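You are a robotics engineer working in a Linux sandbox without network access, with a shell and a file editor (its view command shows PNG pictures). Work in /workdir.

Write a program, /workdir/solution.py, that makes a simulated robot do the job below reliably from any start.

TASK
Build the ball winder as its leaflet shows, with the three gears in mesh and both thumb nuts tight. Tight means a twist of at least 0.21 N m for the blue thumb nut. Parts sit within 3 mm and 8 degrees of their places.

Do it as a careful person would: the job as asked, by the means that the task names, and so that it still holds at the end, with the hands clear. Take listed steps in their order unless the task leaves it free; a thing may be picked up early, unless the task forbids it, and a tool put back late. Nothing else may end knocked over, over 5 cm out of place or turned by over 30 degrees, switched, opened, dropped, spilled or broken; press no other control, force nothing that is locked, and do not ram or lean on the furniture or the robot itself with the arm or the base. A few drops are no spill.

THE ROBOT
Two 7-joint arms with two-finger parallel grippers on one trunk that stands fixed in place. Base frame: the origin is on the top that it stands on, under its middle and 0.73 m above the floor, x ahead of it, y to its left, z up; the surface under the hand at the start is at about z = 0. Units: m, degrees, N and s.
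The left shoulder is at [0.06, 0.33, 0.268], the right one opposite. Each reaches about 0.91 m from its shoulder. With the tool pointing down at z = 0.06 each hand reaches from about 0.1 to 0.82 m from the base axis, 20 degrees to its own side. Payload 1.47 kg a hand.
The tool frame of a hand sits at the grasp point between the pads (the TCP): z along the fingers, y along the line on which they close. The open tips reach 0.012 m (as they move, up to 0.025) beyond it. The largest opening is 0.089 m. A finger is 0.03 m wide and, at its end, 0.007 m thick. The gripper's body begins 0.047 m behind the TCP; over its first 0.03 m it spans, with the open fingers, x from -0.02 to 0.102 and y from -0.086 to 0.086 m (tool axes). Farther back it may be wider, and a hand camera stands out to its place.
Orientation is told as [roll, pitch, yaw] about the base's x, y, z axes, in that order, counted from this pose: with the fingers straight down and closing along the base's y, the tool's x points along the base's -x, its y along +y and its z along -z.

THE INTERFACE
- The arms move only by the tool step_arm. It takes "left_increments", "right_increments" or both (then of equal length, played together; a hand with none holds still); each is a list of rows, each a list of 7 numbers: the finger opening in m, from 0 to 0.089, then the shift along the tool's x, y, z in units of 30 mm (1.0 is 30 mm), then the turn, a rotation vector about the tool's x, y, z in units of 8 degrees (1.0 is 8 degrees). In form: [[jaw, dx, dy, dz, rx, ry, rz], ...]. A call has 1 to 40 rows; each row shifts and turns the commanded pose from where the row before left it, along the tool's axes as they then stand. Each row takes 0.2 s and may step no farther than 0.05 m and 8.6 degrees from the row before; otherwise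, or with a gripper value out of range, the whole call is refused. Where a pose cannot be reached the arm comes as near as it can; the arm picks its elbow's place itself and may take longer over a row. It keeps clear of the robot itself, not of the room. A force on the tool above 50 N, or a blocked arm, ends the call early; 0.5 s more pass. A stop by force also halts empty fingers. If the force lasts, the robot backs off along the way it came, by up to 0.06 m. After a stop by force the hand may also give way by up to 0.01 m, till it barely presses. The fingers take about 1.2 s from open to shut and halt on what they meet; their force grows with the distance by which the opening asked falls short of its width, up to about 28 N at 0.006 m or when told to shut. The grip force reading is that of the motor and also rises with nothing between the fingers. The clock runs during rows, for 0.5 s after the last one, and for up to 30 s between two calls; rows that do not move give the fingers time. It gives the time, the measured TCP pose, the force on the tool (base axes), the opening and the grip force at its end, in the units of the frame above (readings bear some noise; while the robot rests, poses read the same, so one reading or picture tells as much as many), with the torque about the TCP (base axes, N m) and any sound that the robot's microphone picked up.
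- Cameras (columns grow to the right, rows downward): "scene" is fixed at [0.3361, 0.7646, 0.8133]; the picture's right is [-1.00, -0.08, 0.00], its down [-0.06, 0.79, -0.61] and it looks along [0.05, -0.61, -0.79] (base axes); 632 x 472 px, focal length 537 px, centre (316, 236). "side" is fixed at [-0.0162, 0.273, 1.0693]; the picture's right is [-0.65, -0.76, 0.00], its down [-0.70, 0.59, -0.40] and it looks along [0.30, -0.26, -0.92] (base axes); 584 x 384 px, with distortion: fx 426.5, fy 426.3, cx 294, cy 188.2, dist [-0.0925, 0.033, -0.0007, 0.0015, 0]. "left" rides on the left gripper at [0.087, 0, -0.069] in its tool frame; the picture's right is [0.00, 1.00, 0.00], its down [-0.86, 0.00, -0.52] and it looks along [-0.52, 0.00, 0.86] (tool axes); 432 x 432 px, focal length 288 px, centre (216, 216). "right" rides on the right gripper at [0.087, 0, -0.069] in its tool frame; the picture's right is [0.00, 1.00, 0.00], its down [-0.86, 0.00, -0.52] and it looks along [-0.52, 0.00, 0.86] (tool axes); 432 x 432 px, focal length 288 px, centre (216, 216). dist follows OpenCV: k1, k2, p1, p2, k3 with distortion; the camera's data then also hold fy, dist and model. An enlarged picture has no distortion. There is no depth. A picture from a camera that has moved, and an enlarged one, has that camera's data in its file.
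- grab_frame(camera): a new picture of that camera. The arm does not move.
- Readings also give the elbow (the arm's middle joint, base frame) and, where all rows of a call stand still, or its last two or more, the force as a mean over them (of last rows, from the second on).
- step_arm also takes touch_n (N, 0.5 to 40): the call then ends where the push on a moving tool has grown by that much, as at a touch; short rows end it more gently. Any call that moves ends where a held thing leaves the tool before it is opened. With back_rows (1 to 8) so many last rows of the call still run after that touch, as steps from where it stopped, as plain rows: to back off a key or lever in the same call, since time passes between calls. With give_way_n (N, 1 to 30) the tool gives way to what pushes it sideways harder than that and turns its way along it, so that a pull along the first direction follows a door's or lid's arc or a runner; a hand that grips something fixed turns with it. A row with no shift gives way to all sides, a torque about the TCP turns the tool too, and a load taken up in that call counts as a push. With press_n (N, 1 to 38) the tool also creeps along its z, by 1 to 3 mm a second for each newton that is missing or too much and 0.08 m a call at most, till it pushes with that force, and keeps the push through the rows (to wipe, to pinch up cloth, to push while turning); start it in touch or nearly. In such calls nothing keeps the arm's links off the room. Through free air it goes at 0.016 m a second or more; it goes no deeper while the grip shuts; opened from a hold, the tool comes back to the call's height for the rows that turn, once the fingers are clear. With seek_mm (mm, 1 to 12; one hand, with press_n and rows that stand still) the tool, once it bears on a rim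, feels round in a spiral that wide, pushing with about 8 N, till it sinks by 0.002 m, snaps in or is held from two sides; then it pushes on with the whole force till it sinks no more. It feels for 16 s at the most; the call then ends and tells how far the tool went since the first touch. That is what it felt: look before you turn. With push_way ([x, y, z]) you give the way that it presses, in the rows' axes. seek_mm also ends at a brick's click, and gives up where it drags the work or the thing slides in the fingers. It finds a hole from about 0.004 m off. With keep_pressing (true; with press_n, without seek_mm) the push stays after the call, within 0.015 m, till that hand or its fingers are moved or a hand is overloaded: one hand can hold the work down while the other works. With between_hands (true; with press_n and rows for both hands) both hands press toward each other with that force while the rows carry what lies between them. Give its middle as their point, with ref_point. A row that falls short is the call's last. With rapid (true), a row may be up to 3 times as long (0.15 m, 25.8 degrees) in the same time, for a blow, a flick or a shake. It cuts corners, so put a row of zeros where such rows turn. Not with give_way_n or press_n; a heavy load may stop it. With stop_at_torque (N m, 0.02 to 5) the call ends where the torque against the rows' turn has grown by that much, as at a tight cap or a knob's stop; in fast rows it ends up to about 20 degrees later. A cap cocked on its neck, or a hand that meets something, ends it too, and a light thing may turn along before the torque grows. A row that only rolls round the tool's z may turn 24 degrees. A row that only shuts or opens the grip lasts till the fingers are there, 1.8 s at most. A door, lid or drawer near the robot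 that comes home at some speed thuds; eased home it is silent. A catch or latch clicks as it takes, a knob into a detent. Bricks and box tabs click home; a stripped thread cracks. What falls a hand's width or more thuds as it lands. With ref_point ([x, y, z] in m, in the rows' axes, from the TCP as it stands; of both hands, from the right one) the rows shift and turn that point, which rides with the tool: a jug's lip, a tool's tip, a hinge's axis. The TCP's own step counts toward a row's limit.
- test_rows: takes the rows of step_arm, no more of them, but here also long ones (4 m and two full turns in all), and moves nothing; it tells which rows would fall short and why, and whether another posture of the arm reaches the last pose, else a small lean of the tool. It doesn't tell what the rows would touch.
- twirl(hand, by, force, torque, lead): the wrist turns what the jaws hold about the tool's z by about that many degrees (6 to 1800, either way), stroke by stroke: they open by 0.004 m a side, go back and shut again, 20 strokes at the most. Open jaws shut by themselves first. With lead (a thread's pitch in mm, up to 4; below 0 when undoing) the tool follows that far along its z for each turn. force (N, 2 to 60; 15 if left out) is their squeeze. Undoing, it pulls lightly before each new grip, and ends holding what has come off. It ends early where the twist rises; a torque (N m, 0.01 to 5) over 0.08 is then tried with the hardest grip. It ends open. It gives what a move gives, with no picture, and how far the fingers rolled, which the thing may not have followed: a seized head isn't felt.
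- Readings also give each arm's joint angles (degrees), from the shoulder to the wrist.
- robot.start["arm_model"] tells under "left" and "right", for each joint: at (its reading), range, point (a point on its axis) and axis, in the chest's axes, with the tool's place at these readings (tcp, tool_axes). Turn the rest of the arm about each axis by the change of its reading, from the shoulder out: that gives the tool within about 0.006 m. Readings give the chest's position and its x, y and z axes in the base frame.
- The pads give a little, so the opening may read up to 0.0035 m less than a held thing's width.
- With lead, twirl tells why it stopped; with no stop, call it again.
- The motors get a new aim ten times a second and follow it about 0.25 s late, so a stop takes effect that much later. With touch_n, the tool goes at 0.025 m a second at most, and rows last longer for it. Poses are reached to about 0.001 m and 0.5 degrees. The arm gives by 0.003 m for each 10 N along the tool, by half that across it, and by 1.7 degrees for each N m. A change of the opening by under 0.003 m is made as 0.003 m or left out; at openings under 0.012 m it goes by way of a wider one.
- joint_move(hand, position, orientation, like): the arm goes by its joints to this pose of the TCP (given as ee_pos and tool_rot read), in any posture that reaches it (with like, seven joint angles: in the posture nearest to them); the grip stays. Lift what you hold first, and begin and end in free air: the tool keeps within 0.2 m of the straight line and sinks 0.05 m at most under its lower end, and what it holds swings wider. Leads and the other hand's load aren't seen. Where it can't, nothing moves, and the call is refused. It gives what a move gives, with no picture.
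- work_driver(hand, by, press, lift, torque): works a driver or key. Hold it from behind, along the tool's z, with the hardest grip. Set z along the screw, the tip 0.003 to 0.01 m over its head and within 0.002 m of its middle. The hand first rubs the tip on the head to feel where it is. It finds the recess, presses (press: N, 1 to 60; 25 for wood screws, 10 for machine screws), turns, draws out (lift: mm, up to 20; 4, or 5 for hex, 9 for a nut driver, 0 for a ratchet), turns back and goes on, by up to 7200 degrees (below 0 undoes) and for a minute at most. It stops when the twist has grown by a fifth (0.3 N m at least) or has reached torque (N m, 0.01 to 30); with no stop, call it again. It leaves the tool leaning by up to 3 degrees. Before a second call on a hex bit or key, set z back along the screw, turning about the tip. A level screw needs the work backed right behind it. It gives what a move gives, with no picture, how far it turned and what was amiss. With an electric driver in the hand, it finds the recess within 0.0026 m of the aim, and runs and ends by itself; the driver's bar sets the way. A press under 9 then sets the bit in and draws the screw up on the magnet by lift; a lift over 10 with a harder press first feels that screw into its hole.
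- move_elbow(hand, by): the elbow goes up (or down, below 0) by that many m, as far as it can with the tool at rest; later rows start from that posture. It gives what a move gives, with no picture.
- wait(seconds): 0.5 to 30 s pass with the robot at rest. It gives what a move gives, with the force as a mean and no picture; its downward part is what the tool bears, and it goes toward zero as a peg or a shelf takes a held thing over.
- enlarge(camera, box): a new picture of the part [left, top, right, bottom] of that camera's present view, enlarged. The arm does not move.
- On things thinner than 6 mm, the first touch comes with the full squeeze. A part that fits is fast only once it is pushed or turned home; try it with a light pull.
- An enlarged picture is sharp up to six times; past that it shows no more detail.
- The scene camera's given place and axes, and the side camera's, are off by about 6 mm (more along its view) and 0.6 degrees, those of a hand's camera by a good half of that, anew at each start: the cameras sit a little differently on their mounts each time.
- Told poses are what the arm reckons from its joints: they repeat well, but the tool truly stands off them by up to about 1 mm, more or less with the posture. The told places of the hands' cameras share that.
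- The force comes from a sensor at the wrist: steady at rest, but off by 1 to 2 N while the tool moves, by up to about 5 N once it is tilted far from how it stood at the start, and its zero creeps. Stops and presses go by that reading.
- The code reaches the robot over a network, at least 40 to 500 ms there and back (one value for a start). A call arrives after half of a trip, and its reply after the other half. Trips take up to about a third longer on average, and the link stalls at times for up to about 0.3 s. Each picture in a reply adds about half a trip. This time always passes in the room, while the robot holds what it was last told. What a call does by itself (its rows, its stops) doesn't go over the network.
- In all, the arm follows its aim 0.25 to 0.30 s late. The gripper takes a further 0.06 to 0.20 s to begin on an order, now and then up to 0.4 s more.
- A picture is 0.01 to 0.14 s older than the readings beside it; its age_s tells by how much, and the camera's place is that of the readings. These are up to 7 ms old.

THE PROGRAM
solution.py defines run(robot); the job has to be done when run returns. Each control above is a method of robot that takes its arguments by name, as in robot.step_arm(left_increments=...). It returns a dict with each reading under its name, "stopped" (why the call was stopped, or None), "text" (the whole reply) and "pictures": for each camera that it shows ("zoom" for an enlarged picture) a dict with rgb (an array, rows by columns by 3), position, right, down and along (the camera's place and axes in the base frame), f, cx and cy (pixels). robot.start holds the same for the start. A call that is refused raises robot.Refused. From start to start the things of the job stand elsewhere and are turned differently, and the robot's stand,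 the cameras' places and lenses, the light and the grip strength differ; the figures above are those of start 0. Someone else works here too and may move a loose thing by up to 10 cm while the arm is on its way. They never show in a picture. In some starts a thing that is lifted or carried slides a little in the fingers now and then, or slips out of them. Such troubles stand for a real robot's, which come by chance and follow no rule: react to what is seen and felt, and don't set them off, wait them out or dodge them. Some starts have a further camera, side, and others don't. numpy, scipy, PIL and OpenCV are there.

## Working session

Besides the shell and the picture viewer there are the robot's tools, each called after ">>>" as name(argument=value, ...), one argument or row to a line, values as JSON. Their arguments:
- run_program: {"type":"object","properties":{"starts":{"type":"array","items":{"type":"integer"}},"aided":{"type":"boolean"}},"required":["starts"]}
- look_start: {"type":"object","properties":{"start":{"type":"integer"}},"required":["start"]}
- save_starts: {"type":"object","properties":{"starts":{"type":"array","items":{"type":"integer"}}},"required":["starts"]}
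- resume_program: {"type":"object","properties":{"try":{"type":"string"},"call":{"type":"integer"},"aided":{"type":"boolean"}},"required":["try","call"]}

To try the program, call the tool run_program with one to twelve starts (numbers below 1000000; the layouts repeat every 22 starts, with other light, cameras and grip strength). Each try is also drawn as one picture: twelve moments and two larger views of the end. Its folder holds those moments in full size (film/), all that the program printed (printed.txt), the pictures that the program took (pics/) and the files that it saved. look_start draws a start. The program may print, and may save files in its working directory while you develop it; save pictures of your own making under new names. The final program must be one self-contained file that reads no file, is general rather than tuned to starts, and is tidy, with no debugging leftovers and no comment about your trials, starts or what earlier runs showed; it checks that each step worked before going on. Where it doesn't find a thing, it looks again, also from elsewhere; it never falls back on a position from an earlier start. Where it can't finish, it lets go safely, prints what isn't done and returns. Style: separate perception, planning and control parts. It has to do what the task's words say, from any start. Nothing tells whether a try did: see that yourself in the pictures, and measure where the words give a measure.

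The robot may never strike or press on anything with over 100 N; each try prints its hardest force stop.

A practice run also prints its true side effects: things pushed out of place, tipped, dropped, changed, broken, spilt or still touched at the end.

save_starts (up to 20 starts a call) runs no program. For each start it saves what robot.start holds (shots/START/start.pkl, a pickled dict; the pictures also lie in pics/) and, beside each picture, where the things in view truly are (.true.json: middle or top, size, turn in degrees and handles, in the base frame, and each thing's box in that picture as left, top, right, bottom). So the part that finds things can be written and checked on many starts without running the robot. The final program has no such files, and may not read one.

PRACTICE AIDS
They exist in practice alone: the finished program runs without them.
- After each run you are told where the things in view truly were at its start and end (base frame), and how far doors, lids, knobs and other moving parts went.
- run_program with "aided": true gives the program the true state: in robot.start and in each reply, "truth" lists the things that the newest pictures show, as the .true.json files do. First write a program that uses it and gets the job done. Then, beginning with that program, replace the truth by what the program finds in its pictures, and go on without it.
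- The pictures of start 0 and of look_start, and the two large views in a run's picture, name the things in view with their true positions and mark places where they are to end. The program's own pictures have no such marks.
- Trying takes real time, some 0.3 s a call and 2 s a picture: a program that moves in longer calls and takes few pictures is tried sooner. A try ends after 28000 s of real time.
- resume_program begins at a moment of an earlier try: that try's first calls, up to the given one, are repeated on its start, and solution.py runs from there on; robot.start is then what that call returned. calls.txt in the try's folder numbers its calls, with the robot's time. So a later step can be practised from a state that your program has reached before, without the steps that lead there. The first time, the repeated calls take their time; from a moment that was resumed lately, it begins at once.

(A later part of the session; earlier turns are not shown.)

```bash
cd /workdir/dev; ls; wc -l src/*; cat build.py; cat x_drop.py
```

```text
ba.py
bench109.pkl
bench112.pkl
bench113.pkl
bench115.pkl
bench119.pkl
bench120.pkl
bench121.pkl
bench123.pkl
bench126.pkl
bench129.pkl
bench130.pkl
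bench131.pkl
build.py
cal.pkl
col.pkl
dbg.py
e1.py
e10.py
e11.py
e12.py
e13.py
e14.py
e15.py
e16.py
e17.py
e18.py
e19.py
e2.py
e20.py
e21.py
e22.py
e23.py
e24.py
e25.py
e3.py
e4.py
e5.py
e6.py
e7.py
e8.py
e9.py
ed.py
gv.py
kin_test.py
lib0.py
load.py
m.png
m.py
mont.py
mount0.pkl
mount1.pkl
o1.txt
o2.txt
par.sh
parts_fn.py
replay.py
rp.py
rv.py
sim.py
src
src_e16
src_e19
t1.py
t10.py
t11.py
t12.py
t13.py
t14.py
t15.py
t16.py
t17.py
t18.py
t2.py
t20.py
t21.py
t22.py
t23.py
t24.py
t3.py
t30.py
t31.py
t32.py
t33.py
t34.py
t35.py
t36.py
t37.py
t38.py
t39.py
t4.py
t40.py
t41.py
t42.py
t43.py
t44.py
t45.py
t46.py
t47.py
t48.py
t49.py
t5.py
t50.py
t51.py
t52.py
t53.py
t6.py
t60.py
t61.py
t62.py
t63.py
t64.py
t65.py
t66.py
t7.py
t8.py
t9.py
tab.py
x_c2.py
x_c3.py
x_col.py
x_collect.py
x_drop.py
x_g.py
x_m.py
    96 src/00_head.py
    52 src/01_dbg.py
   155 src/10_shapes.py
   193 src/12_kit.py
   266 src/20_view.py
   118 src/24_fit.py
   265 src/30_find.py
   126 src/32_bench.py
   115 src/50_arm.py
   116 src/52_clear.py
   173 src/54_route.py
   447 src/56_grips.py
    81 src/58_seats.py
   284 src/70_hand.py
   196 src/72_look.py
   226 src/74_handle.py
   230 src/80_job.py
  3139 total
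import glob,sys,os,re
final='--final' in sys.argv
files=[f for f in sorted(glob.glob('/workdir/dev/src/*.py')) if not (final and 'dbg' in f)]
s=''.join(open(f).read() for f in files)
if final: s=''.join(l for l in s.splitlines(True) if not l.rstrip().endswith('#DBG'))
for extra in sys.argv[1:]:
    if extra!='--final': s+='\n\n'+open(extra).read()
compile(s,'solution.py','exec')
open('/workdir/solution.py','w').write(s)
# dev only: lets go of parts in mid air, to practise finding and taking them again
_take, _hop = take, Hand.hop
DROPS = dict(rng=None, done=set(), armed=None)
ODDS = {WASHER: 0.75, GUIDE: 0.7, POST: 0.4, CRANK_GRIP: 0.4, SPOOL_GEAR: 0.3, NUT: 0.2, HEAD: 0.25, DISC: 0.25, SPOOL: 0.25, CRANK_GEAR: 0.15, IDLER: 0.0, BUSH: 0.0}
_note = note
TITLE = [None]
def note(*w):
    if w and w[0] == '=====': TITLE[0] = w[1]
    _note(*w)
def _drop(hand):
    DROPS['armed'] = None
    note('INJECT drop', hand.load.part.kind.name, fmt(hand.held))
    hand.jaw = hand.load.width + 12 * MM
    hand.step([hand.aim])
    hand.set_jaw(SHUT)
def take(hand, transfer):
    DROPS['armed'] = None
    if DROPS['rng'] is None:
        DROPS['rng'] = np.random.default_rng(int(abs(sum(hand.rig.robot.start['left_joint angles'])) * 10) + 1)
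    _take(hand, transfer)
    rng = DROPS['rng']
    if TITLE[0] not in DROPS['done']:
        DROPS['done'].add(TITLE[0])
        if rng.random() < ODDS[transfer.part.kind]:
            if rng.random() < 0.55:
                _drop(hand)
            DROPS['armed'] = hand
def _hop2(self, joints, tool=None):
    r = _hop(self, joints, tool)
    if DROPS['armed'] is self and self.load and self.jaw == SHUT:
        _drop(self)
    return r
Hand.hop = _hop2
```

```bash
cd /workdir/dev; cat src/80_job.py
```

```text
# =============================================================================
# JOB
# =============================================================================

class Job:
    """Works through the leaflet."""
    PATIENCE = 16       # attempts at one step

    def __init__(self, robot):
        self.rig = Rig(robot)
        self.bench, self.hands = self.rig.bench, self.rig.hands
        self.shoves = []

    def free_hand(self, name):
        """The hand of this name, with the other one out of its way."""
        self.hands[name].other.park()
        return self.hands[name]

    def hand_near(self, place):
        return self.free_hand("left" if place[1] > 0 else "right")

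    def spaces(self, part):
        return {name: hand.space(part) for name, hand in self.hands.items()}

    def get_ready(self):
        for hand in self.hands.values():
            hand.park()
        views = []
        for name in HANDS:
            hand = self.free_hand(name)
            views += find_bearings(hand) + survey(hand)
        self.bench.base = hand.optics.base
        self.bench.take_stock(views)
        for kind, s, al in LOG: note('stock', kind.name, '%.2f' % s.score, fmt(s.pose), al)  #DBG
        for kind in self.bench.missing():
            self.search(kind, views)

    # ---- parts that are not where they were

    def outlooks(self, kind):
        """More and more pictures: first round where a part of this kind was last, then all over the bench."""
        place = self.bench.traces.get(kind.name)
        if place is not None:
            place = np.append(place[:2], MAT_LEVEL)
            hand = self.hand_near(place)
            yield look_around(hand, place, 0.03, 3, close=False)
            for angle in range(0, 360, 120):
                aside = place + turn(EZ, angle) @ EX * 0.11
                yield look_around(hand, aside, 0.03, 2, close=False)
        for shift in ((0, 0), (-0.06, -0.09), (0.05, 0.09)):
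            for name in HANDS:
                yield survey(self.free_hand(name), shift)

    def search(self, kind, views=()):
        """Look for a missing part till it is found.  Returns whether it was."""
        note('search', kind.name)  #DBG
        views, mirages = list(views), []
        for more in itertools.chain([[]], self.outlooks(kind)):
            views += more
            for guise in (kind, *kind.guises) if len(views) > 1 else ():
                for sighting in self.bench.candidates(guise, views)[:2]:
                    part = Part(guise, sighting.pose)
                    note('   candidate %.2f' % sighting.score, fmt(part.pose), '' if guise is kind else 'GUISE')  #DBG
                    if sighting.score > 0.15 and not any(
                            other.kind is guise and distance(other.middle, part.middle) < 0.02 for other in mirages):
                        if study(self.hand_near(part.middle), part):
                            self.bench.add(part)
                            return True
                        mirages.append(part)
        return False

    def still_there(self, hand, part):
        """From above a part, check on it and on its neighbours.  Returns whether the plan for it holds."""
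        bench, wide = self.bench, hand.picture()
        gone = [other for other in bench.in_state("loose")
                if distance(other.middle, part.middle) < 0.18 and bench.gone_from(wide, other)]
        if not gone:
            views = [hand.close_up(part.outline)] if wide.inside(wide.project(part.outline)).all() else []
            doubtful = part.doubtful or part.tilt > 2 and not part.views
            before, part.doubtful = part.pose, False
            if not doubtful and not views:
                return True
            if not doubtful and remeasure(hand, part, part.views + views):
                part.views = part.views[-3:] + views
                return distance(before[:3, 3], part.pose[:3, 3]) < 5 * MM
            if study(hand, part, views):
                return False
        for other in gone or [part]:
            note('gone', other.kind.name, fmt(other.pose)); show(wide, [other.piece], 'gone')  #DBG
            bench.lose(other, other.middle)
        for other in gone:
            self.search(other.kind)
        return False

    # ---- one step

    def plan(self, step):
        """The best transfer of a part to the step's seat or, failing that, toward it."""
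        bench, seat = self.bench, step.seat(self.bench)
        steepest = 0 if step.kind is NUT else 180
        errands = [Errand(self.spaces(part), part) for part in bench.of_kind(step.kind, "loose")]
        for limit, fine in ((EASY, False), (NEVER, False), (NEVER, True)):
            for errand in errands:
                errand.limit, errand.fine = limit, fine
            transfers = [transfer for errand in errands if (transfer := errand.to(seat, steepest))]
            if transfers:
                return min(transfers, key=lambda transfer: transfer.cost), True
            for errand in errands:
                if transfer := errand.by_way_of(free_spots(bench, errand.part), seat, steepest):
                    return transfer, False
        for errand in errands:
            self.make_room(errand.part)
        raise Trouble(f"there is no way to take the {step.kind.name}")

    def make_room(self, part):
        """Look anew at a part that cannot be taken and, if that has not helped before, shove it into the open."""
        for hand in self.hands.values():
            hand.barred.clear()
        if not study(self.hand_near(part.middle), part):
            self.bench.lose(part, part.middle)
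        elif part.hemmed and (shove := plan_shove(self.spaces(part), part, self.shoves)):
            self.shoves.append(shove)
            note('SHOVE', part.kind.name, shove.hand, fmt(shove.start), np.round(shove.approach, 2), mm(shove.way))  #DBG
            push_free(self.free_hand(shove.hand), part, shove)
        part.hemmed = True

    def attempt(self, step):
        """Get on with a step.  Returns whether it is done."""
        if self.bench.in_state("held"):
            raise Trouble("a hand is not free")
        if step.kind in self.bench.missing():
            self.search(step.kind)
        if not self.bench.of_kind(step.kind, "loose"):
            raise Impasse(f"the {step.kind.name} is nowhere to be seen")
        transfer, direct = self.plan(step)
        hand = self.free_hand(transfer.hand)
        note('plan', step.title, hand.name, 'direct' if direct else 'STAGED', 'cost %.1f' % transfer.cost, fmt(transfer.in_part))  #DBG
        with hand.venture(transfer.pick.contact):
            hand.travel(transfer.pick.posture)
        hand.set_jaw(transfer.width + JAW_PLAY)
        if not self.still_there(hand, transfer.part):
            return False
        take(hand, transfer)
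        if direct:
            set_in(hand, step)
        else:
            set_down(hand, transfer.seat)
        return direct

    def lay_aside(self, hand):
        """Put down what a hand holds, in a free spot."""
        load = hand.load
        kind, spots = load.part.kind, free_spots(self.bench, load.part, 6)
        seats = (standing_seats(kind, spots[:3])
                 + [seat for tilt in kind.lies for seat in resting_seats(kind, spots[:3], tilt)]
                 + [seat_as_held(kind, spot, load.in_hand, load.width) for spot in spots])
        seat = next(filter(hand.visit, seats), None)
        if seat is None:
            raise Trouble(f"there is no room to put the {kind.name} down")
        set_down(hand, seat)

    def recover(self):
        """Leave both hands empty and up in the air."""
        for hand in self.hands.values():
            for attempt in range(4):
                try:
                    if attempt % 2:
                        hand.step_aside()
                    hand.rise()
                    if hand.load:
                        self.lay_aside(hand)
                    break
                except Trouble as trouble:
                    note('RECOVER', trouble)  #DBG
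                    continue

    def fell_into_place(self, step):
        """After a part was lost over its seat, look whether it is on it.  Returns whether it sits right."""
        bench, kind = self.bench, step.kind
        seat, place = step.seat(bench), bench.traces[kind.name]
        if distance(place[:2], seat.poses[0][:2, 3]) > 0.06:
            return False
        hand = self.hand_near(place)
        home = shifted(seat.poses[0], -step.fall * MM * seat.axis)
        part = find_on_seat(hand, kind, Seat([home], step.entry * MM, seat.axis))
        if part is None:
            return False
        bench.add(part)
        pose = step.seated(home, part.pose)
        if pose is not None and kind is not NUT:
            part.pose, part.state = pose, "fitted"
        return part.state == "fitted"

    def carry_out(self, step):
        note('=====', step.title)  #DBG
        last = "it was not got into place"
        for _ in range(self.PATIENCE):
            try:
                if self.attempt(step):
                    return
            except Trouble as trouble:
                note('TROUBLE', trouble)  #DBG
                last = str(trouble)
                self.recover()
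                if isinstance(trouble, Dropped) and self.fell_into_place(step):
                    return
        raise Impasse(last)

    def stand_back(self):
        self.recover()
        for hand in self.hands.values():
            try:
                hand.park()
            except Trouble as trouble:
                print(f"The {hand.name} arm is not parked: {trouble}")


def run(robot):
    job, done = Job(robot), 0
    try:
        job.get_ready()
        for step in STEPS:
            job.carry_out(step)
            done += 1
        print("The ball winder is built.")
    except (Trouble, Impasse) as reason:
        print(f"Stopped: {reason}.  Not done: {', '.join(step.title for step in STEPS[done:])}.")
    job.stand_back()
```

```bash
cd /workdir/dev; cat src/00_head.py src/10_shapes.py src/12_kit.py
```

```text
"""Build the ball winder from its kit with the two-arm robot.

The file is laid out in five parts:

  KIT         the shapes of the parts and where they sit on the base
  PERCEPTION  finding and measuring things in the hand cameras' pictures
  PLANNING    arm kinematics, clearances, choice of grips and viewpoints
  CONTROL     moving the hands, gripping, setting in, screwing
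  JOB         the leaflet's steps, each one checked before the next

Lengths are in metres and angles in degrees.  A pose is a 4 x 4 matrix in the
robot's base frame unless its name says otherwise.
"""
import contextlib
import functools
import itertools
from dataclasses import dataclass, field

import cv2
import numpy as np
from scipy.spatial import ConvexHull
from scipy.spatial.distance import cdist
from scipy.spatial.transform import Rotation

MM = 0.001
EX, EY, EZ = np.eye(3)
HANDS = ("left", "right")


def unit(v):
    v = np.asarray(v, float)
    return v / np.maximum(np.linalg.norm(v, axis=-1, keepdims=True), 1e-12)


def rotation(rotvec):
    """Rotation matrix of a rotation vector in radians."""
    return cv2.Rodrigues(np.asarray(rotvec, float))[0]


def rotvec(matrix):
    return Rotation.from_matrix(matrix).as_rotvec()


def turn(axis, degrees):
    return rotation(unit(axis) * np.radians(degrees))


def swing(a, b):
    """The shortest rotation that takes direction a to direction b."""
    axis = np.cross(unit(a), unit(b))
    if np.linalg.norm(axis) < 1e-9:
        axis = np.cross(a, EX if abs(unit(a)[0]) < 0.9 else EY)
    return turn(axis, angle_between(a, b))


def angle_between(a, b):
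    return float(np.degrees(np.arccos(np.clip(unit(a) @ unit(b), -1, 1))))


def heading(v):
    return float(np.degrees(np.arctan2(v[1], v[0])))


def wrap(degrees, period=360.0):
    return (degrees + period / 2) % period - period / 2


def make_pose(position=(0, 0, 0), matrix=np.eye(3)):
    pose = np.eye(4)
    pose[:3, :3], pose[:3, 3] = matrix, position
    return pose


def inverse(pose):
    return make_pose(-pose[:3, :3].T @ pose[:3, 3], pose[:3, :3].T)


def apply(pose, points):
    return np.asarray(points, float) @ pose[:3, :3].T + pose[:3, 3]


def shifted(pose, shift):
    return make_pose(pose[:3, 3] + shift, pose[:3, :3])


def turned(pose, matrix, pivot):
    return make_pose(pivot + matrix @ (pose[:3, 3] - pivot), matrix @ pose[:3, :3])


def spun(pose, degrees):
    """The pose turned about its own z axis."""
    return pose @ make_pose(matrix=turn(EZ, degrees))


def distance(a, b):
    return float(np.linalg.norm(np.asarray(a) - np.asarray(b)))


# =============================================================================
# KIT
# =============================================================================

def ring(radius, z, count=48):
    a = np.arange(count) * 2 * np.pi / count
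    return np.stack([radius * np.cos(a), radius * np.sin(a), np.full(count, z)], 1)


def lathe(*profile, count=48):
    """Corners of a convex turned solid; the profile is (z, radius) pairs in mm."""
    return np.vstack([ring(r, z, count) for z, r in profile]) * MM


def prism(outline, bottom, top):
    """Corners of an upright convex prism; sizes in mm."""
    return np.array([(x, y, z) for x, y in outline for z in (bottom, top)], float) * MM


def box(xs, ys, zs):
    return prism(list(itertools.product(xs, ys)), *zs)


def rounded_box(half_x, half_y, radius, bottom, top):
    arc = [(half_x + radius * (np.cos(a) - 1), half_y + radius * (np.sin(a) - 1))
           for a in np.linspace(0, np.pi / 2, 5)]
    return prism([(i * x, j * y) for x, y in arc for i in (1, -1) for j in (1, -1)], bottom, top)


def circle(radius, z):
    return ring(radius, z) * MM


def mouth(radius):
    """The rim of a bore in a part's underside."""
    return circle(radius, 0)[::-1]


def rectangle(half_x, half_y, z):
    return np.array([(half_x, half_y, z), (-half_x, half_y, z),
                     (-half_x, -half_y, z), (half_x, -half_y, z)]) * MM


class Shape:
    """A union of convex solids, with the rims of its holes drawn on them.

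    Each rim is a closed polygon that runs anticlockwise seen from outside.  Mirrors are
    further solids that show their surroundings, so that their edges may well not be seen.
    """

    def __init__(self, solids, rims=(), spacing=1.5 * MM, mirrors=()):
        self.solids = [np.asarray(s, float) for s in (*solids, *mirrors)]
        hulls = [ConvexHull(s) for s in self.solids]
        planes = [h.equations[np.unique(h.equations.round(5) + 0.0, axis=0, return_index=True)[1]]
                  for h in hulls]
        self.planes = np.vstack(planes)
        self.first_plane = np.cumsum([0] + [len(p) for p in planes[:-1]])
        self.corners = np.vstack(self.solids)
        self.low, self.high = self.corners.min(0), self.corners.max(0)
        self.middle = (self.low + self.high) / 2
        self.reach = np.linalg.norm(self.corners - self.middle, axis=1).max()
        edges = [self._hull_edges(h) for h in hulls] + [self._rim_edges(r) for r in rims]
        self._sample_edges(*(np.concatenate(e) for e in zip(*edges)), spacing)
        self.plain = Shape(solids, spacing=1).depth(self.points) > -0.1 * MM if mirrors else np.ones(len(self.points), bool)

    @staticmethod
    def _hull_edges(hull):
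        face, corner = np.nonzero(hull.neighbors > np.arange(len(hull.neighbors))[:, None])
        left, right = hull.equations[face, :3], hull.equations[hull.neighbors[face, corner], :3]
        start = hull.points[hull.simplices[face, (corner + 1) % 3]]
        end = hull.points[hull.simplices[face, (corner + 2) % 3]]
        bent = (left * right).sum(1) < 0.9999
        return start[bent], end[bent], left[bent], right[bent]

    @staticmethod
    def _rim_edges(rim):
        normal = np.tile(unit(np.cross(rim[1] - rim[0], rim[2] - rim[1])), (len(rim), 1))
        return rim, np.roll(rim, -1, axis=0), normal, normal

    def _sample_edges(self, start, end, left, right, spacing):
        length = np.linalg.norm(end - start, axis=1)
        count = np.ceil(length / spacing + 0.0137).astype(int)
        edge = np.repeat(np.arange(len(count)), count)
        along = (np.concatenate([np.arange(n) for n in count]) + 0.5) / count[edge]
        points = start[edge] + along[:, None] * (end - start)[edge]
        left, right = left[edge], right[edge]
        bend = (left * right).sum(1)
        is_rim = bend > 0.99999
        buried = np.zeros(len(points), bool)
        for out, into in ((left, right), (right, left)):
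            slide = unit(out - into * bend[:, None])
            buried |= self.depth(points + 0.1 * MM * slide - 0.002 * MM * into) > 0
            buried |= self.depth(points - 0.1 * MM * slide + 0.002 * MM * into) > 0
        keep = is_rim | ~buried
        self.points, self.left, self.right = points[keep], left[keep], right[keep]
        self.tangents = unit(end - start)[edge][keep]
        self.lengths = (length / count)[edge][keep]
        self.sharp = (is_rim | (bend < np.cos(np.radians(25))))[keep]

    def depth(self, points):
        """How far inside the shape each point lies; below zero outside."""
        heights = points @ self.planes[:, :3].T + self.planes[:, 3]
        return -np.maximum.reduceat(heights, self.first_plane, axis=1).min(1)

    def may_hide(self, eye, centre, radius):
        """A quick test of whether the shape can stand between the eye and a ball."""
        shares = np.linspace(0, 1, 40)
        sight = eye + shares[:, None] * (centre - eye)
        return bool((self.depth(sight) > -radius * shares - distance(eye, centre) / 78).any())

    def crossings(self, eye, points, margin):
        """Whether the shape lies before, and whether behind, each point seen from the eye."""
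        normals = self.planes[:, :3].T.astype(np.float32)
        room = -(eye @ normals + self.planes[:, 3] - margin).astype(np.float32)
        rate = (points - eye).astype(np.float32) @ normals
        at = room / np.where(np.abs(rate) < 1e-12, 1e-12, rate)
        enter = np.maximum.reduceat(np.where(rate < 0, at, 0), self.first_plane, axis=1)
        leave = np.minimum.reduceat(np.where(rate < 0, 9, at), self.first_plane, axis=1)
        hit = enter < leave
        return (hit & (enter < 1)).any(1), (hit & (leave > 1)).any(1)

    def visible_edges(self, eye):
        """The edge samples seen from the eye, and for each whether it is on the outline."""
        sight = eye - self.points
        left, right = (self.left * sight).sum(1) > 0, (self.right * sight).sum(1) > 0
        index = np.flatnonzero((left != right) | (left & right & self.sharp))
        before, behind = self.crossings(eye, self.points[index], -0.04 * MM)
        outline = (left != right)[index] & ~behind
        return index[~before], outline[~before]


@dataclass
class Block:
    """A box, or a cylinder about its z axis, that the robot has to keep clear of."""
    pose: np.ndarray
    half: tuple
    round: bool = False
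    padding: float = 0.0

    def at(self, pose, padding=0.0):
        return Block(pose @ self.pose, self.half, self.round, self.padding + padding)


def slab(xs, ys, zs):
    """A box between these limits in mm."""
    limits = np.array([xs, ys, zs]) * MM
    return Block(make_pose(limits.mean(1)), tuple(np.ptp(limits, axis=1) / 2))


def drum(radius, bottom, top, x=0.0, y=0.0):
    """An upright cylinder; sizes in mm."""
    centre = np.array([x, y, (bottom + top) / 2]) * MM
    return Block(make_pose(centre), (radius * MM, radius * MM, (top - bottom) / 2 * MM), True)


def moved(corners, x=0.0, y=0.0, z=0.0):
    return corners + np.array([x, y, z]) * MM


def toothed_disc(teeth):
    """A gear's body: module 4, 12 mm thick, with a tooth on its x axis."""
    pitch = 2.0 * teeth
    flank = [(pitch - 6.5, 2.9), (pitch - 4.45, 2.91), (pitch - 0.4, 2.58), (pitch + 3.3, 0.95)]
    tooth = prism(flank + [(x, -y) for x, y in flank], 0.4, 12)
    return ([lathe((0.4, pitch - 4.45), (12, pitch - 4.45))]
            + [tooth @ turn(EZ, 360 * k / teeth).T for k in range(teeth)])


def annulus(*profile, count=32):
    """A ring with a convex section of (z, radius) pairs in mm, as a chain of convex pieces."""
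    section = np.array([(radius, 0, z) for z, radius in profile]) * MM
    return [np.vstack([section @ turn(EZ, 360 * (k + end) / count).T for end in (0, 1)]) for k in range(count)]


def wire_eye(z, radius, wire):
    """An upright ring of round wire."""
    section = [(wire * np.sin(a), radius + wire * np.cos(a)) for a in np.arange(16) * np.pi / 8]
    return [moved(piece @ turn(EX, 90).T, z=z) for piece in annulus(*section, count=12)]


@dataclass(frozen=True)
class Hold:
    """A stretch of a part's z axis where the fingers may close on it; sizes in mm."""
    bottom: float
    top: float
    width: float
    azimuths: tuple = tuple(range(0, 360, 15))   # of the tool's x axis; the pads close across it
    cost: float = 0.0
    spare: bool = False     # whether it is only for when no other will do


@dataclass(eq=False)
class Kind:
    """A sort of part.  Its z axis points up its bore or tenon, from the end that goes on first."""
    name: str
    count: int
    colour: str
    shape: Shape
    blocks: list
    holds: list
    rests: tuple            # tilts of its z axis at which it can come to rest, likeliest first
    period: float = 0.0     # it looks the same after this turn about z; 0 if it is round
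    teeth: int = 0
    marker: Shape = None    # the piece of a gear that tells one tooth from the next
    body: Shape = None      # what has the part's colour, if it also has steel pieces
    perches: tuple = (0.0,)     # heights in mm above the ground at which it may be kept
    stands: bool = True     # whether it can safely be stood on the mat
    guises: tuple = ()      # kinds of the same name: the part in a position that changes its looks

    def __post_init__(self):
        self.body = self.body or self.shape

    @property
    def lies(self):
        """The tilts at which it lies on its side."""
        return [tilt for tilt in self.rests if 35 < tilt < 110 and not self.teeth]


SLANT = 25.0
PIN_ON_HEAD = make_pose([0, 0, 56 * MM], turn(EY, SLANT))
PIN_ON_CRANK = make_pose([-41 * MM, 0, 12 * MM])
SQUARE = (0, 90, 180, 270)

BUSH = Kind("brass bush", 3, "brass",
            Shape([lathe((0, 12.4), (0.6, 13), (3.4, 13), (4, 12.4)),
                   lathe((4, 7), (29.4, 7), (30, 6.4))], [circle(4.2, 30), mouth(4.9)]),
            [drum(13, 0, 4), drum(7, 4, 30)], [Hold(5, 29.4, 14), Hold(0, 4, 26, spare=True)], (0, 24, 102, 180))
CRANK_PIN = moved(lathe((12, 3), (50.8, 3), (52, 1.8)), -41)
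CRANK_GEAR = Kind("crank gear", 1, "red",
                  Shape(toothed_disc(28) + [lathe((12, 16), (24.8, 16)), CRANK_PIN], [circle(7.3, 24.8)]),
                  [drum(59.4, 0, 12), drum(16, 12, 25), drum(3, 12, 52, x=-41)],
                  [Hold(12, 24.8, 32)], (0, 8, 160), 360, 28, Shape([CRANK_PIN]))
IDLER = Kind("idler gear", 1, "white",
             Shape(toothed_disc(14) + [lathe((12, 14), (24.8, 14))], [circle(7.3, 24.8)]),
             [drum(31.4, 0, 12), drum(14, 12, 25)], [Hold(12, 24.8, 28)],
             (0, 15, 180, 90), 360 / 14, 14)
SQUARE_HUB = np.vstack([box((-12, 12), (-12, 12), (12, 26.2)), rectangle(10.5, 10.5, 27.7)])
SPOOL_GEAR = Kind("spool gear", 1, "black",
                  Shape(toothed_disc(12) + [SQUARE_HUB], [circle(7.25, 27.7)]),
                  [drum(27.4, 0, 12), slab((-12, 12), (-12, 12), (12, 28))],
                  [Hold(12, 26.2, 24, SQUARE)], (0, 17, 180, 90), 90, 12, Shape([SQUARE_HUB]))
WASHER_RING = annulus((0, 12.4), (0.6, 13), (2.4, 13), (3, 12.4), (3, 5.05), (2.25, 4.3), (0.75, 4.3), (0, 5.05))
EDGEWISE = make_pose([0, 1.5 * MM, 13 * MM], turn(EX, 90))
WASHER_CREST = [apply(EDGEWISE, piece) for piece in annulus((0, 12.3), (0.6, 13), (2.4, 13), (3, 12.3))[3:13]]
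WASHER_ON_EDGE = Kind("washer", 2, "steel",
                      Shape(WASHER_CREST, mirrors=[apply(EDGEWISE, piece) for piece in WASHER_RING]),
                      [drum(13, 0, 3).at(EDGEWISE)], [], (0, 20, 35), 180, body=Shape(WASHER_CREST), stands=False)
WASHER = Kind("washer", 2, "steel", Shape(WASHER_RING), [drum(13, 0, 3)],
              [Hold(-5, 3, 26), Hold(1, 7, 26, cost=3), Hold(-7, 6, 26, spare=True)], (0, 20),
              perches=(8.0, 0.0), guises=(WASHER_ON_EDGE,))
NUT = Kind("thumb nut", 2, "blue",
           Shape([lathe((0, 8), (5.8, 8)), lathe((5.8, 14.5), (19.3, 14.5), (20.6, 12.5), (21.5, 9))],
                 [mouth(4.6)]),
           [drum(8, 0, 6), drum(15, 6, 21.5)], [Hold(3, 19.3, 29)], (0, 20, 42, 90, 180))
CRANK_GRIP = Kind("crank grip", 1, "brown",
                  Shape([lathe((0, 7.9), (12.5, 7.9)), lathe((12.5, 11), (50, 11), (55, 7))], [mouth(4)]),
                  [drum(8, 0, 12.5), drum(11, 12.5, 55)], [Hold(12.5, 50, 22)], (0, 90))
HEAD_BLOCK = np.vstack([rectangle(18.9, 18.9, 0.3),
                        apply(PIN_ON_HEAD, rectangle(18.9 / np.cos(np.radians(SLANT)), 18.9, 0))])
HEAD = Kind("spool head", 1, "wood",
            Shape([HEAD_BLOCK, apply(PIN_ON_HEAD, lathe((-1, 4), (56.2, 4), (57.7, 2.5)))]),
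            [slab((-19, 19), (-19, 19), (0, 50)), slab((-21, 21), (-19, 19), (-14, 0)).at(PIN_ON_HEAD),
             drum(4, 0, 58).at(PIN_ON_HEAD)],
            [Hold(0, 56, 38, (0, 180)), Hold(0, 47, 38, (90, 270))], (0, 15, 90), 360,
            body=Shape([HEAD_BLOCK]))
DISC = Kind("spool disc", 1, "red",
            Shape([lathe((0, 40), (4.2, 40), count=64), lathe((4.2, 11), (19.6, 11))], [circle(4.25, 19.6)]),
            [drum(40, 0, 4.5), drum(11, 4.5, 20)], [Hold(4.5, 19.6, 22)], (0, 11, 152, 180))
SPOOL = Kind("winding spool", 1, "cream",
             Shape([lathe((0, 16.05), (40.5, 16.05), (71.8, 14.6), (77, 11))], [mouth(5)]),
             [drum(16, 0, 77)], [Hold(0, 44, 32)], (0, 90, 180))
GUIDE_FOOT = rounded_box(8, 6, 1, 15, 44.8)
GUIDE = Kind("yarn guide", 1, "black",
             Shape([box((-6, 6), (-4, 4), (0, 15)), GUIDE_FOOT] + wire_eye(128, 8, 1.3),
                   mirrors=[lathe((44.8, 2), (120, 2), count=12)]),
             [slab((-6, 6), (-4, 4), (0, 15)), slab((-8, 8), (-6, 6), (15, 45)),
              drum(2, 45, 120), slab((-10, 10), (-2, 2), (118, 138))],
             [Hold(15, 44, 16, (90, 270)), Hold(15, 44, 12, (0, 180), 0.5)], (0, 92), 180,
             body=Shape([GUIDE_FOOT]), perches=(2.0, 0.0), stands=False)
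GUIDE_STAND = Kind("guide's stand", 1, "wood", Shape([box((-13.8, 13.8), (-11.8, 11.8), (-2, 14.5))]),
                   [slab((-14, 14), (-12, 12), (-2, 15))], [], (0,), 180)
POST_BODY = [lathe((15, 8), (18.3, 8), (22.9, 5.7)), lathe((22.9, 5.7), (35, 5.7)),
             lathe((35, 5.7), (39, 8), (49, 8), (51, 6))]
POST = Kind("tension post", 2, "green", Shape([lathe((0, 3.2), (0.8, 4), (15, 4))] + POST_BODY),
            [drum(4, 0, 15), drum(8, 15, 51)], [Hold(36, 49, 16)], (0, 90, 180),
            body=Shape(POST_BODY), stands=False)
STAND = Kind("wooden stand", 2, "wood",
             Shape([box((-11.7, 11.7), (-11.7, 11.7), (0, 16.8))], [circle(4.6, 16.8)]),
             [slab((-12, 12), (-12, 12), (0, 17))], [], (0,), 90)
KINDS = (CRANK_GEAR, DISC, IDLER, SPOOL_GEAR, WASHER, NUT, BUSH, HEAD, SPOOL, CRANK_GRIP, POST, STAND, GUIDE)

# The base's frame: the middle of the board's top, y along the board toward the crank.
CRANK_AXLE, IDLER_AXLE, SPOOL_AXLE = (10.05, 71.85, 46.4), (10.05, -12.9, 46.4), (10.05, -65.7, 29.2)
AXLES = (CRANK_AXLE, IDLER_AXLE, SPOOL_AXLE)    # x, y and height in mm
POST_HOLES, GUIDE_HOLE = ((-52, -40), (-52, -82)), (-46, -126)
CLEATS = ([((70.5 * side, 78.4 * side), (-87.2, 87.2), (-20, -12.8)) for side in (1, -1)]
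          + [((-42.1, 42.1), (145.5 * side, 153.4 * side), (-20, -12.8)) for side in (1, -1)])
AXLES_SHAPE = Shape([moved(lathe((0, 3.95), (top - 1, 3.95), (top, 2.95)), x, y) for x, y, top in AXLES])
BASE_SHAPE = Shape(
    [box((-69.9, 69.9), (-144.9, 144.9), (-19.5, 0))] + [box(*cleat) for cleat in CLEATS] + AXLES_SHAPE.solids,
    [moved(circle(4.4, 0), *hole) for hole in POST_HOLES] + [moved(rectangle(4.4, 6.4, 0), *GUIDE_HOLE)],
    spacing=3 * MM)
BASE_BLOCKS = ([slab((-70, 70), (-145, 145), (-20, 0))] + [slab(*cleat) for cleat in CLEATS]
               + [drum(4, 0, top, x, y) for x, y, top in AXLES])
TABLE_LEVEL, MAT_LEVEL, BOARD_LEVEL = 0.0, 9.3 * MM, 29.2 * MM

# How widely each material's tint scatters, and its colours from shade to full light.
MATERIALS = {
    "mat": (0.018, (54, 80, 74), (85, 127, 120), (110, 162, 154)),
    "table": (0.016, (110, 90, 60), (209, 184, 139), (248, 232, 182), (255, 255, 212)),
    "board": (0.016, (177, 152, 106), (236, 217, 161), (255, 255, 205)),
    "wood": (0.035, (78, 58, 30), (135, 101, 56), (215, 168, 104)),
    "cream": (0.022, (81, 78, 60), (200, 188, 154), (250, 244, 206), (255, 255, 252)),
    "white": (0.022, (70, 71, 60), (180, 176, 158), (246, 246, 230), (255, 255, 255)),
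    "steel": (0.025, (120, 116, 108), (190, 190, 184), (255, 255, 255)),
    "black": (0.04, (15, 16, 14), (46, 46, 42), (84, 83, 78)),
    "brown": (0.04, (36, 27, 18), (70, 51, 34), (132, 96, 71)),
    "red": (0.035, (90, 48, 24), (158, 94, 59), (207, 135, 95)),
    "brass": (0.07, (58, 42, 3), (123, 90, 21), (240, 215, 120)),
    "green": (0.055, (30, 56, 37), (59, 95, 63), (108, 155, 112)),
    "blue": (0.04, (24, 42, 53), (62, 97, 129), (103, 136, 168)),
}
GLOSSY = ("brass", "green", "blue", "black")
BACKDROPS = (("mat",), ("table",), ("mat", "table", "board"))

# What stands round the base, in the base's frame.
LEAFLET_SHAPE = Shape([np.array([(x, y, z) for y in (-211, 211)
                                 for x, z in ((220, -20), (373, 245), (420, -20))]) * MM], spacing=50 * MM)
GROUND_BLOCKS = [slab((-160, 425), (-430, 430), (-60, -19.9)), slab((-1000, 1000), (-1000, 1000), (-200, -29.2))]
ROOM_BLOCKS = [slab((425, 1000), (-1000, 1000), (-200, 2000)),
               slab((-1000, 1000), (-1500, -610), (-200, 2000)),
               Block(make_pose([0.383, 0, 0.0625], turn(EY, 30)), (0.1, 0.212, 0.156))]
MAT_AREA = ((-0.16, 0.425), (-0.43, 0.43))
BOARD_AREA = ((-0.07, 0.07), (-0.145, 0.145))
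BENCH_AREA = ((-0.33, 0.42), (-0.585, 0.66))


def beyond(area, base, points):
    """How far each point lies outside a rectangle of the base's frame; below zero inside."""
    local = apply(inverse(base), points)[..., :2]
    return np.max(np.abs(local - np.mean(area, 1)) - np.ptp(area, 1) / 2, -1)


def ground_level(base, points):
    return np.select([beyond(BOARD_AREA, base, points) < 0, beyond(MAT_AREA, base, points) < 0],
                     [BOARD_LEVEL, MAT_LEVEL], TABLE_LEVEL)
```

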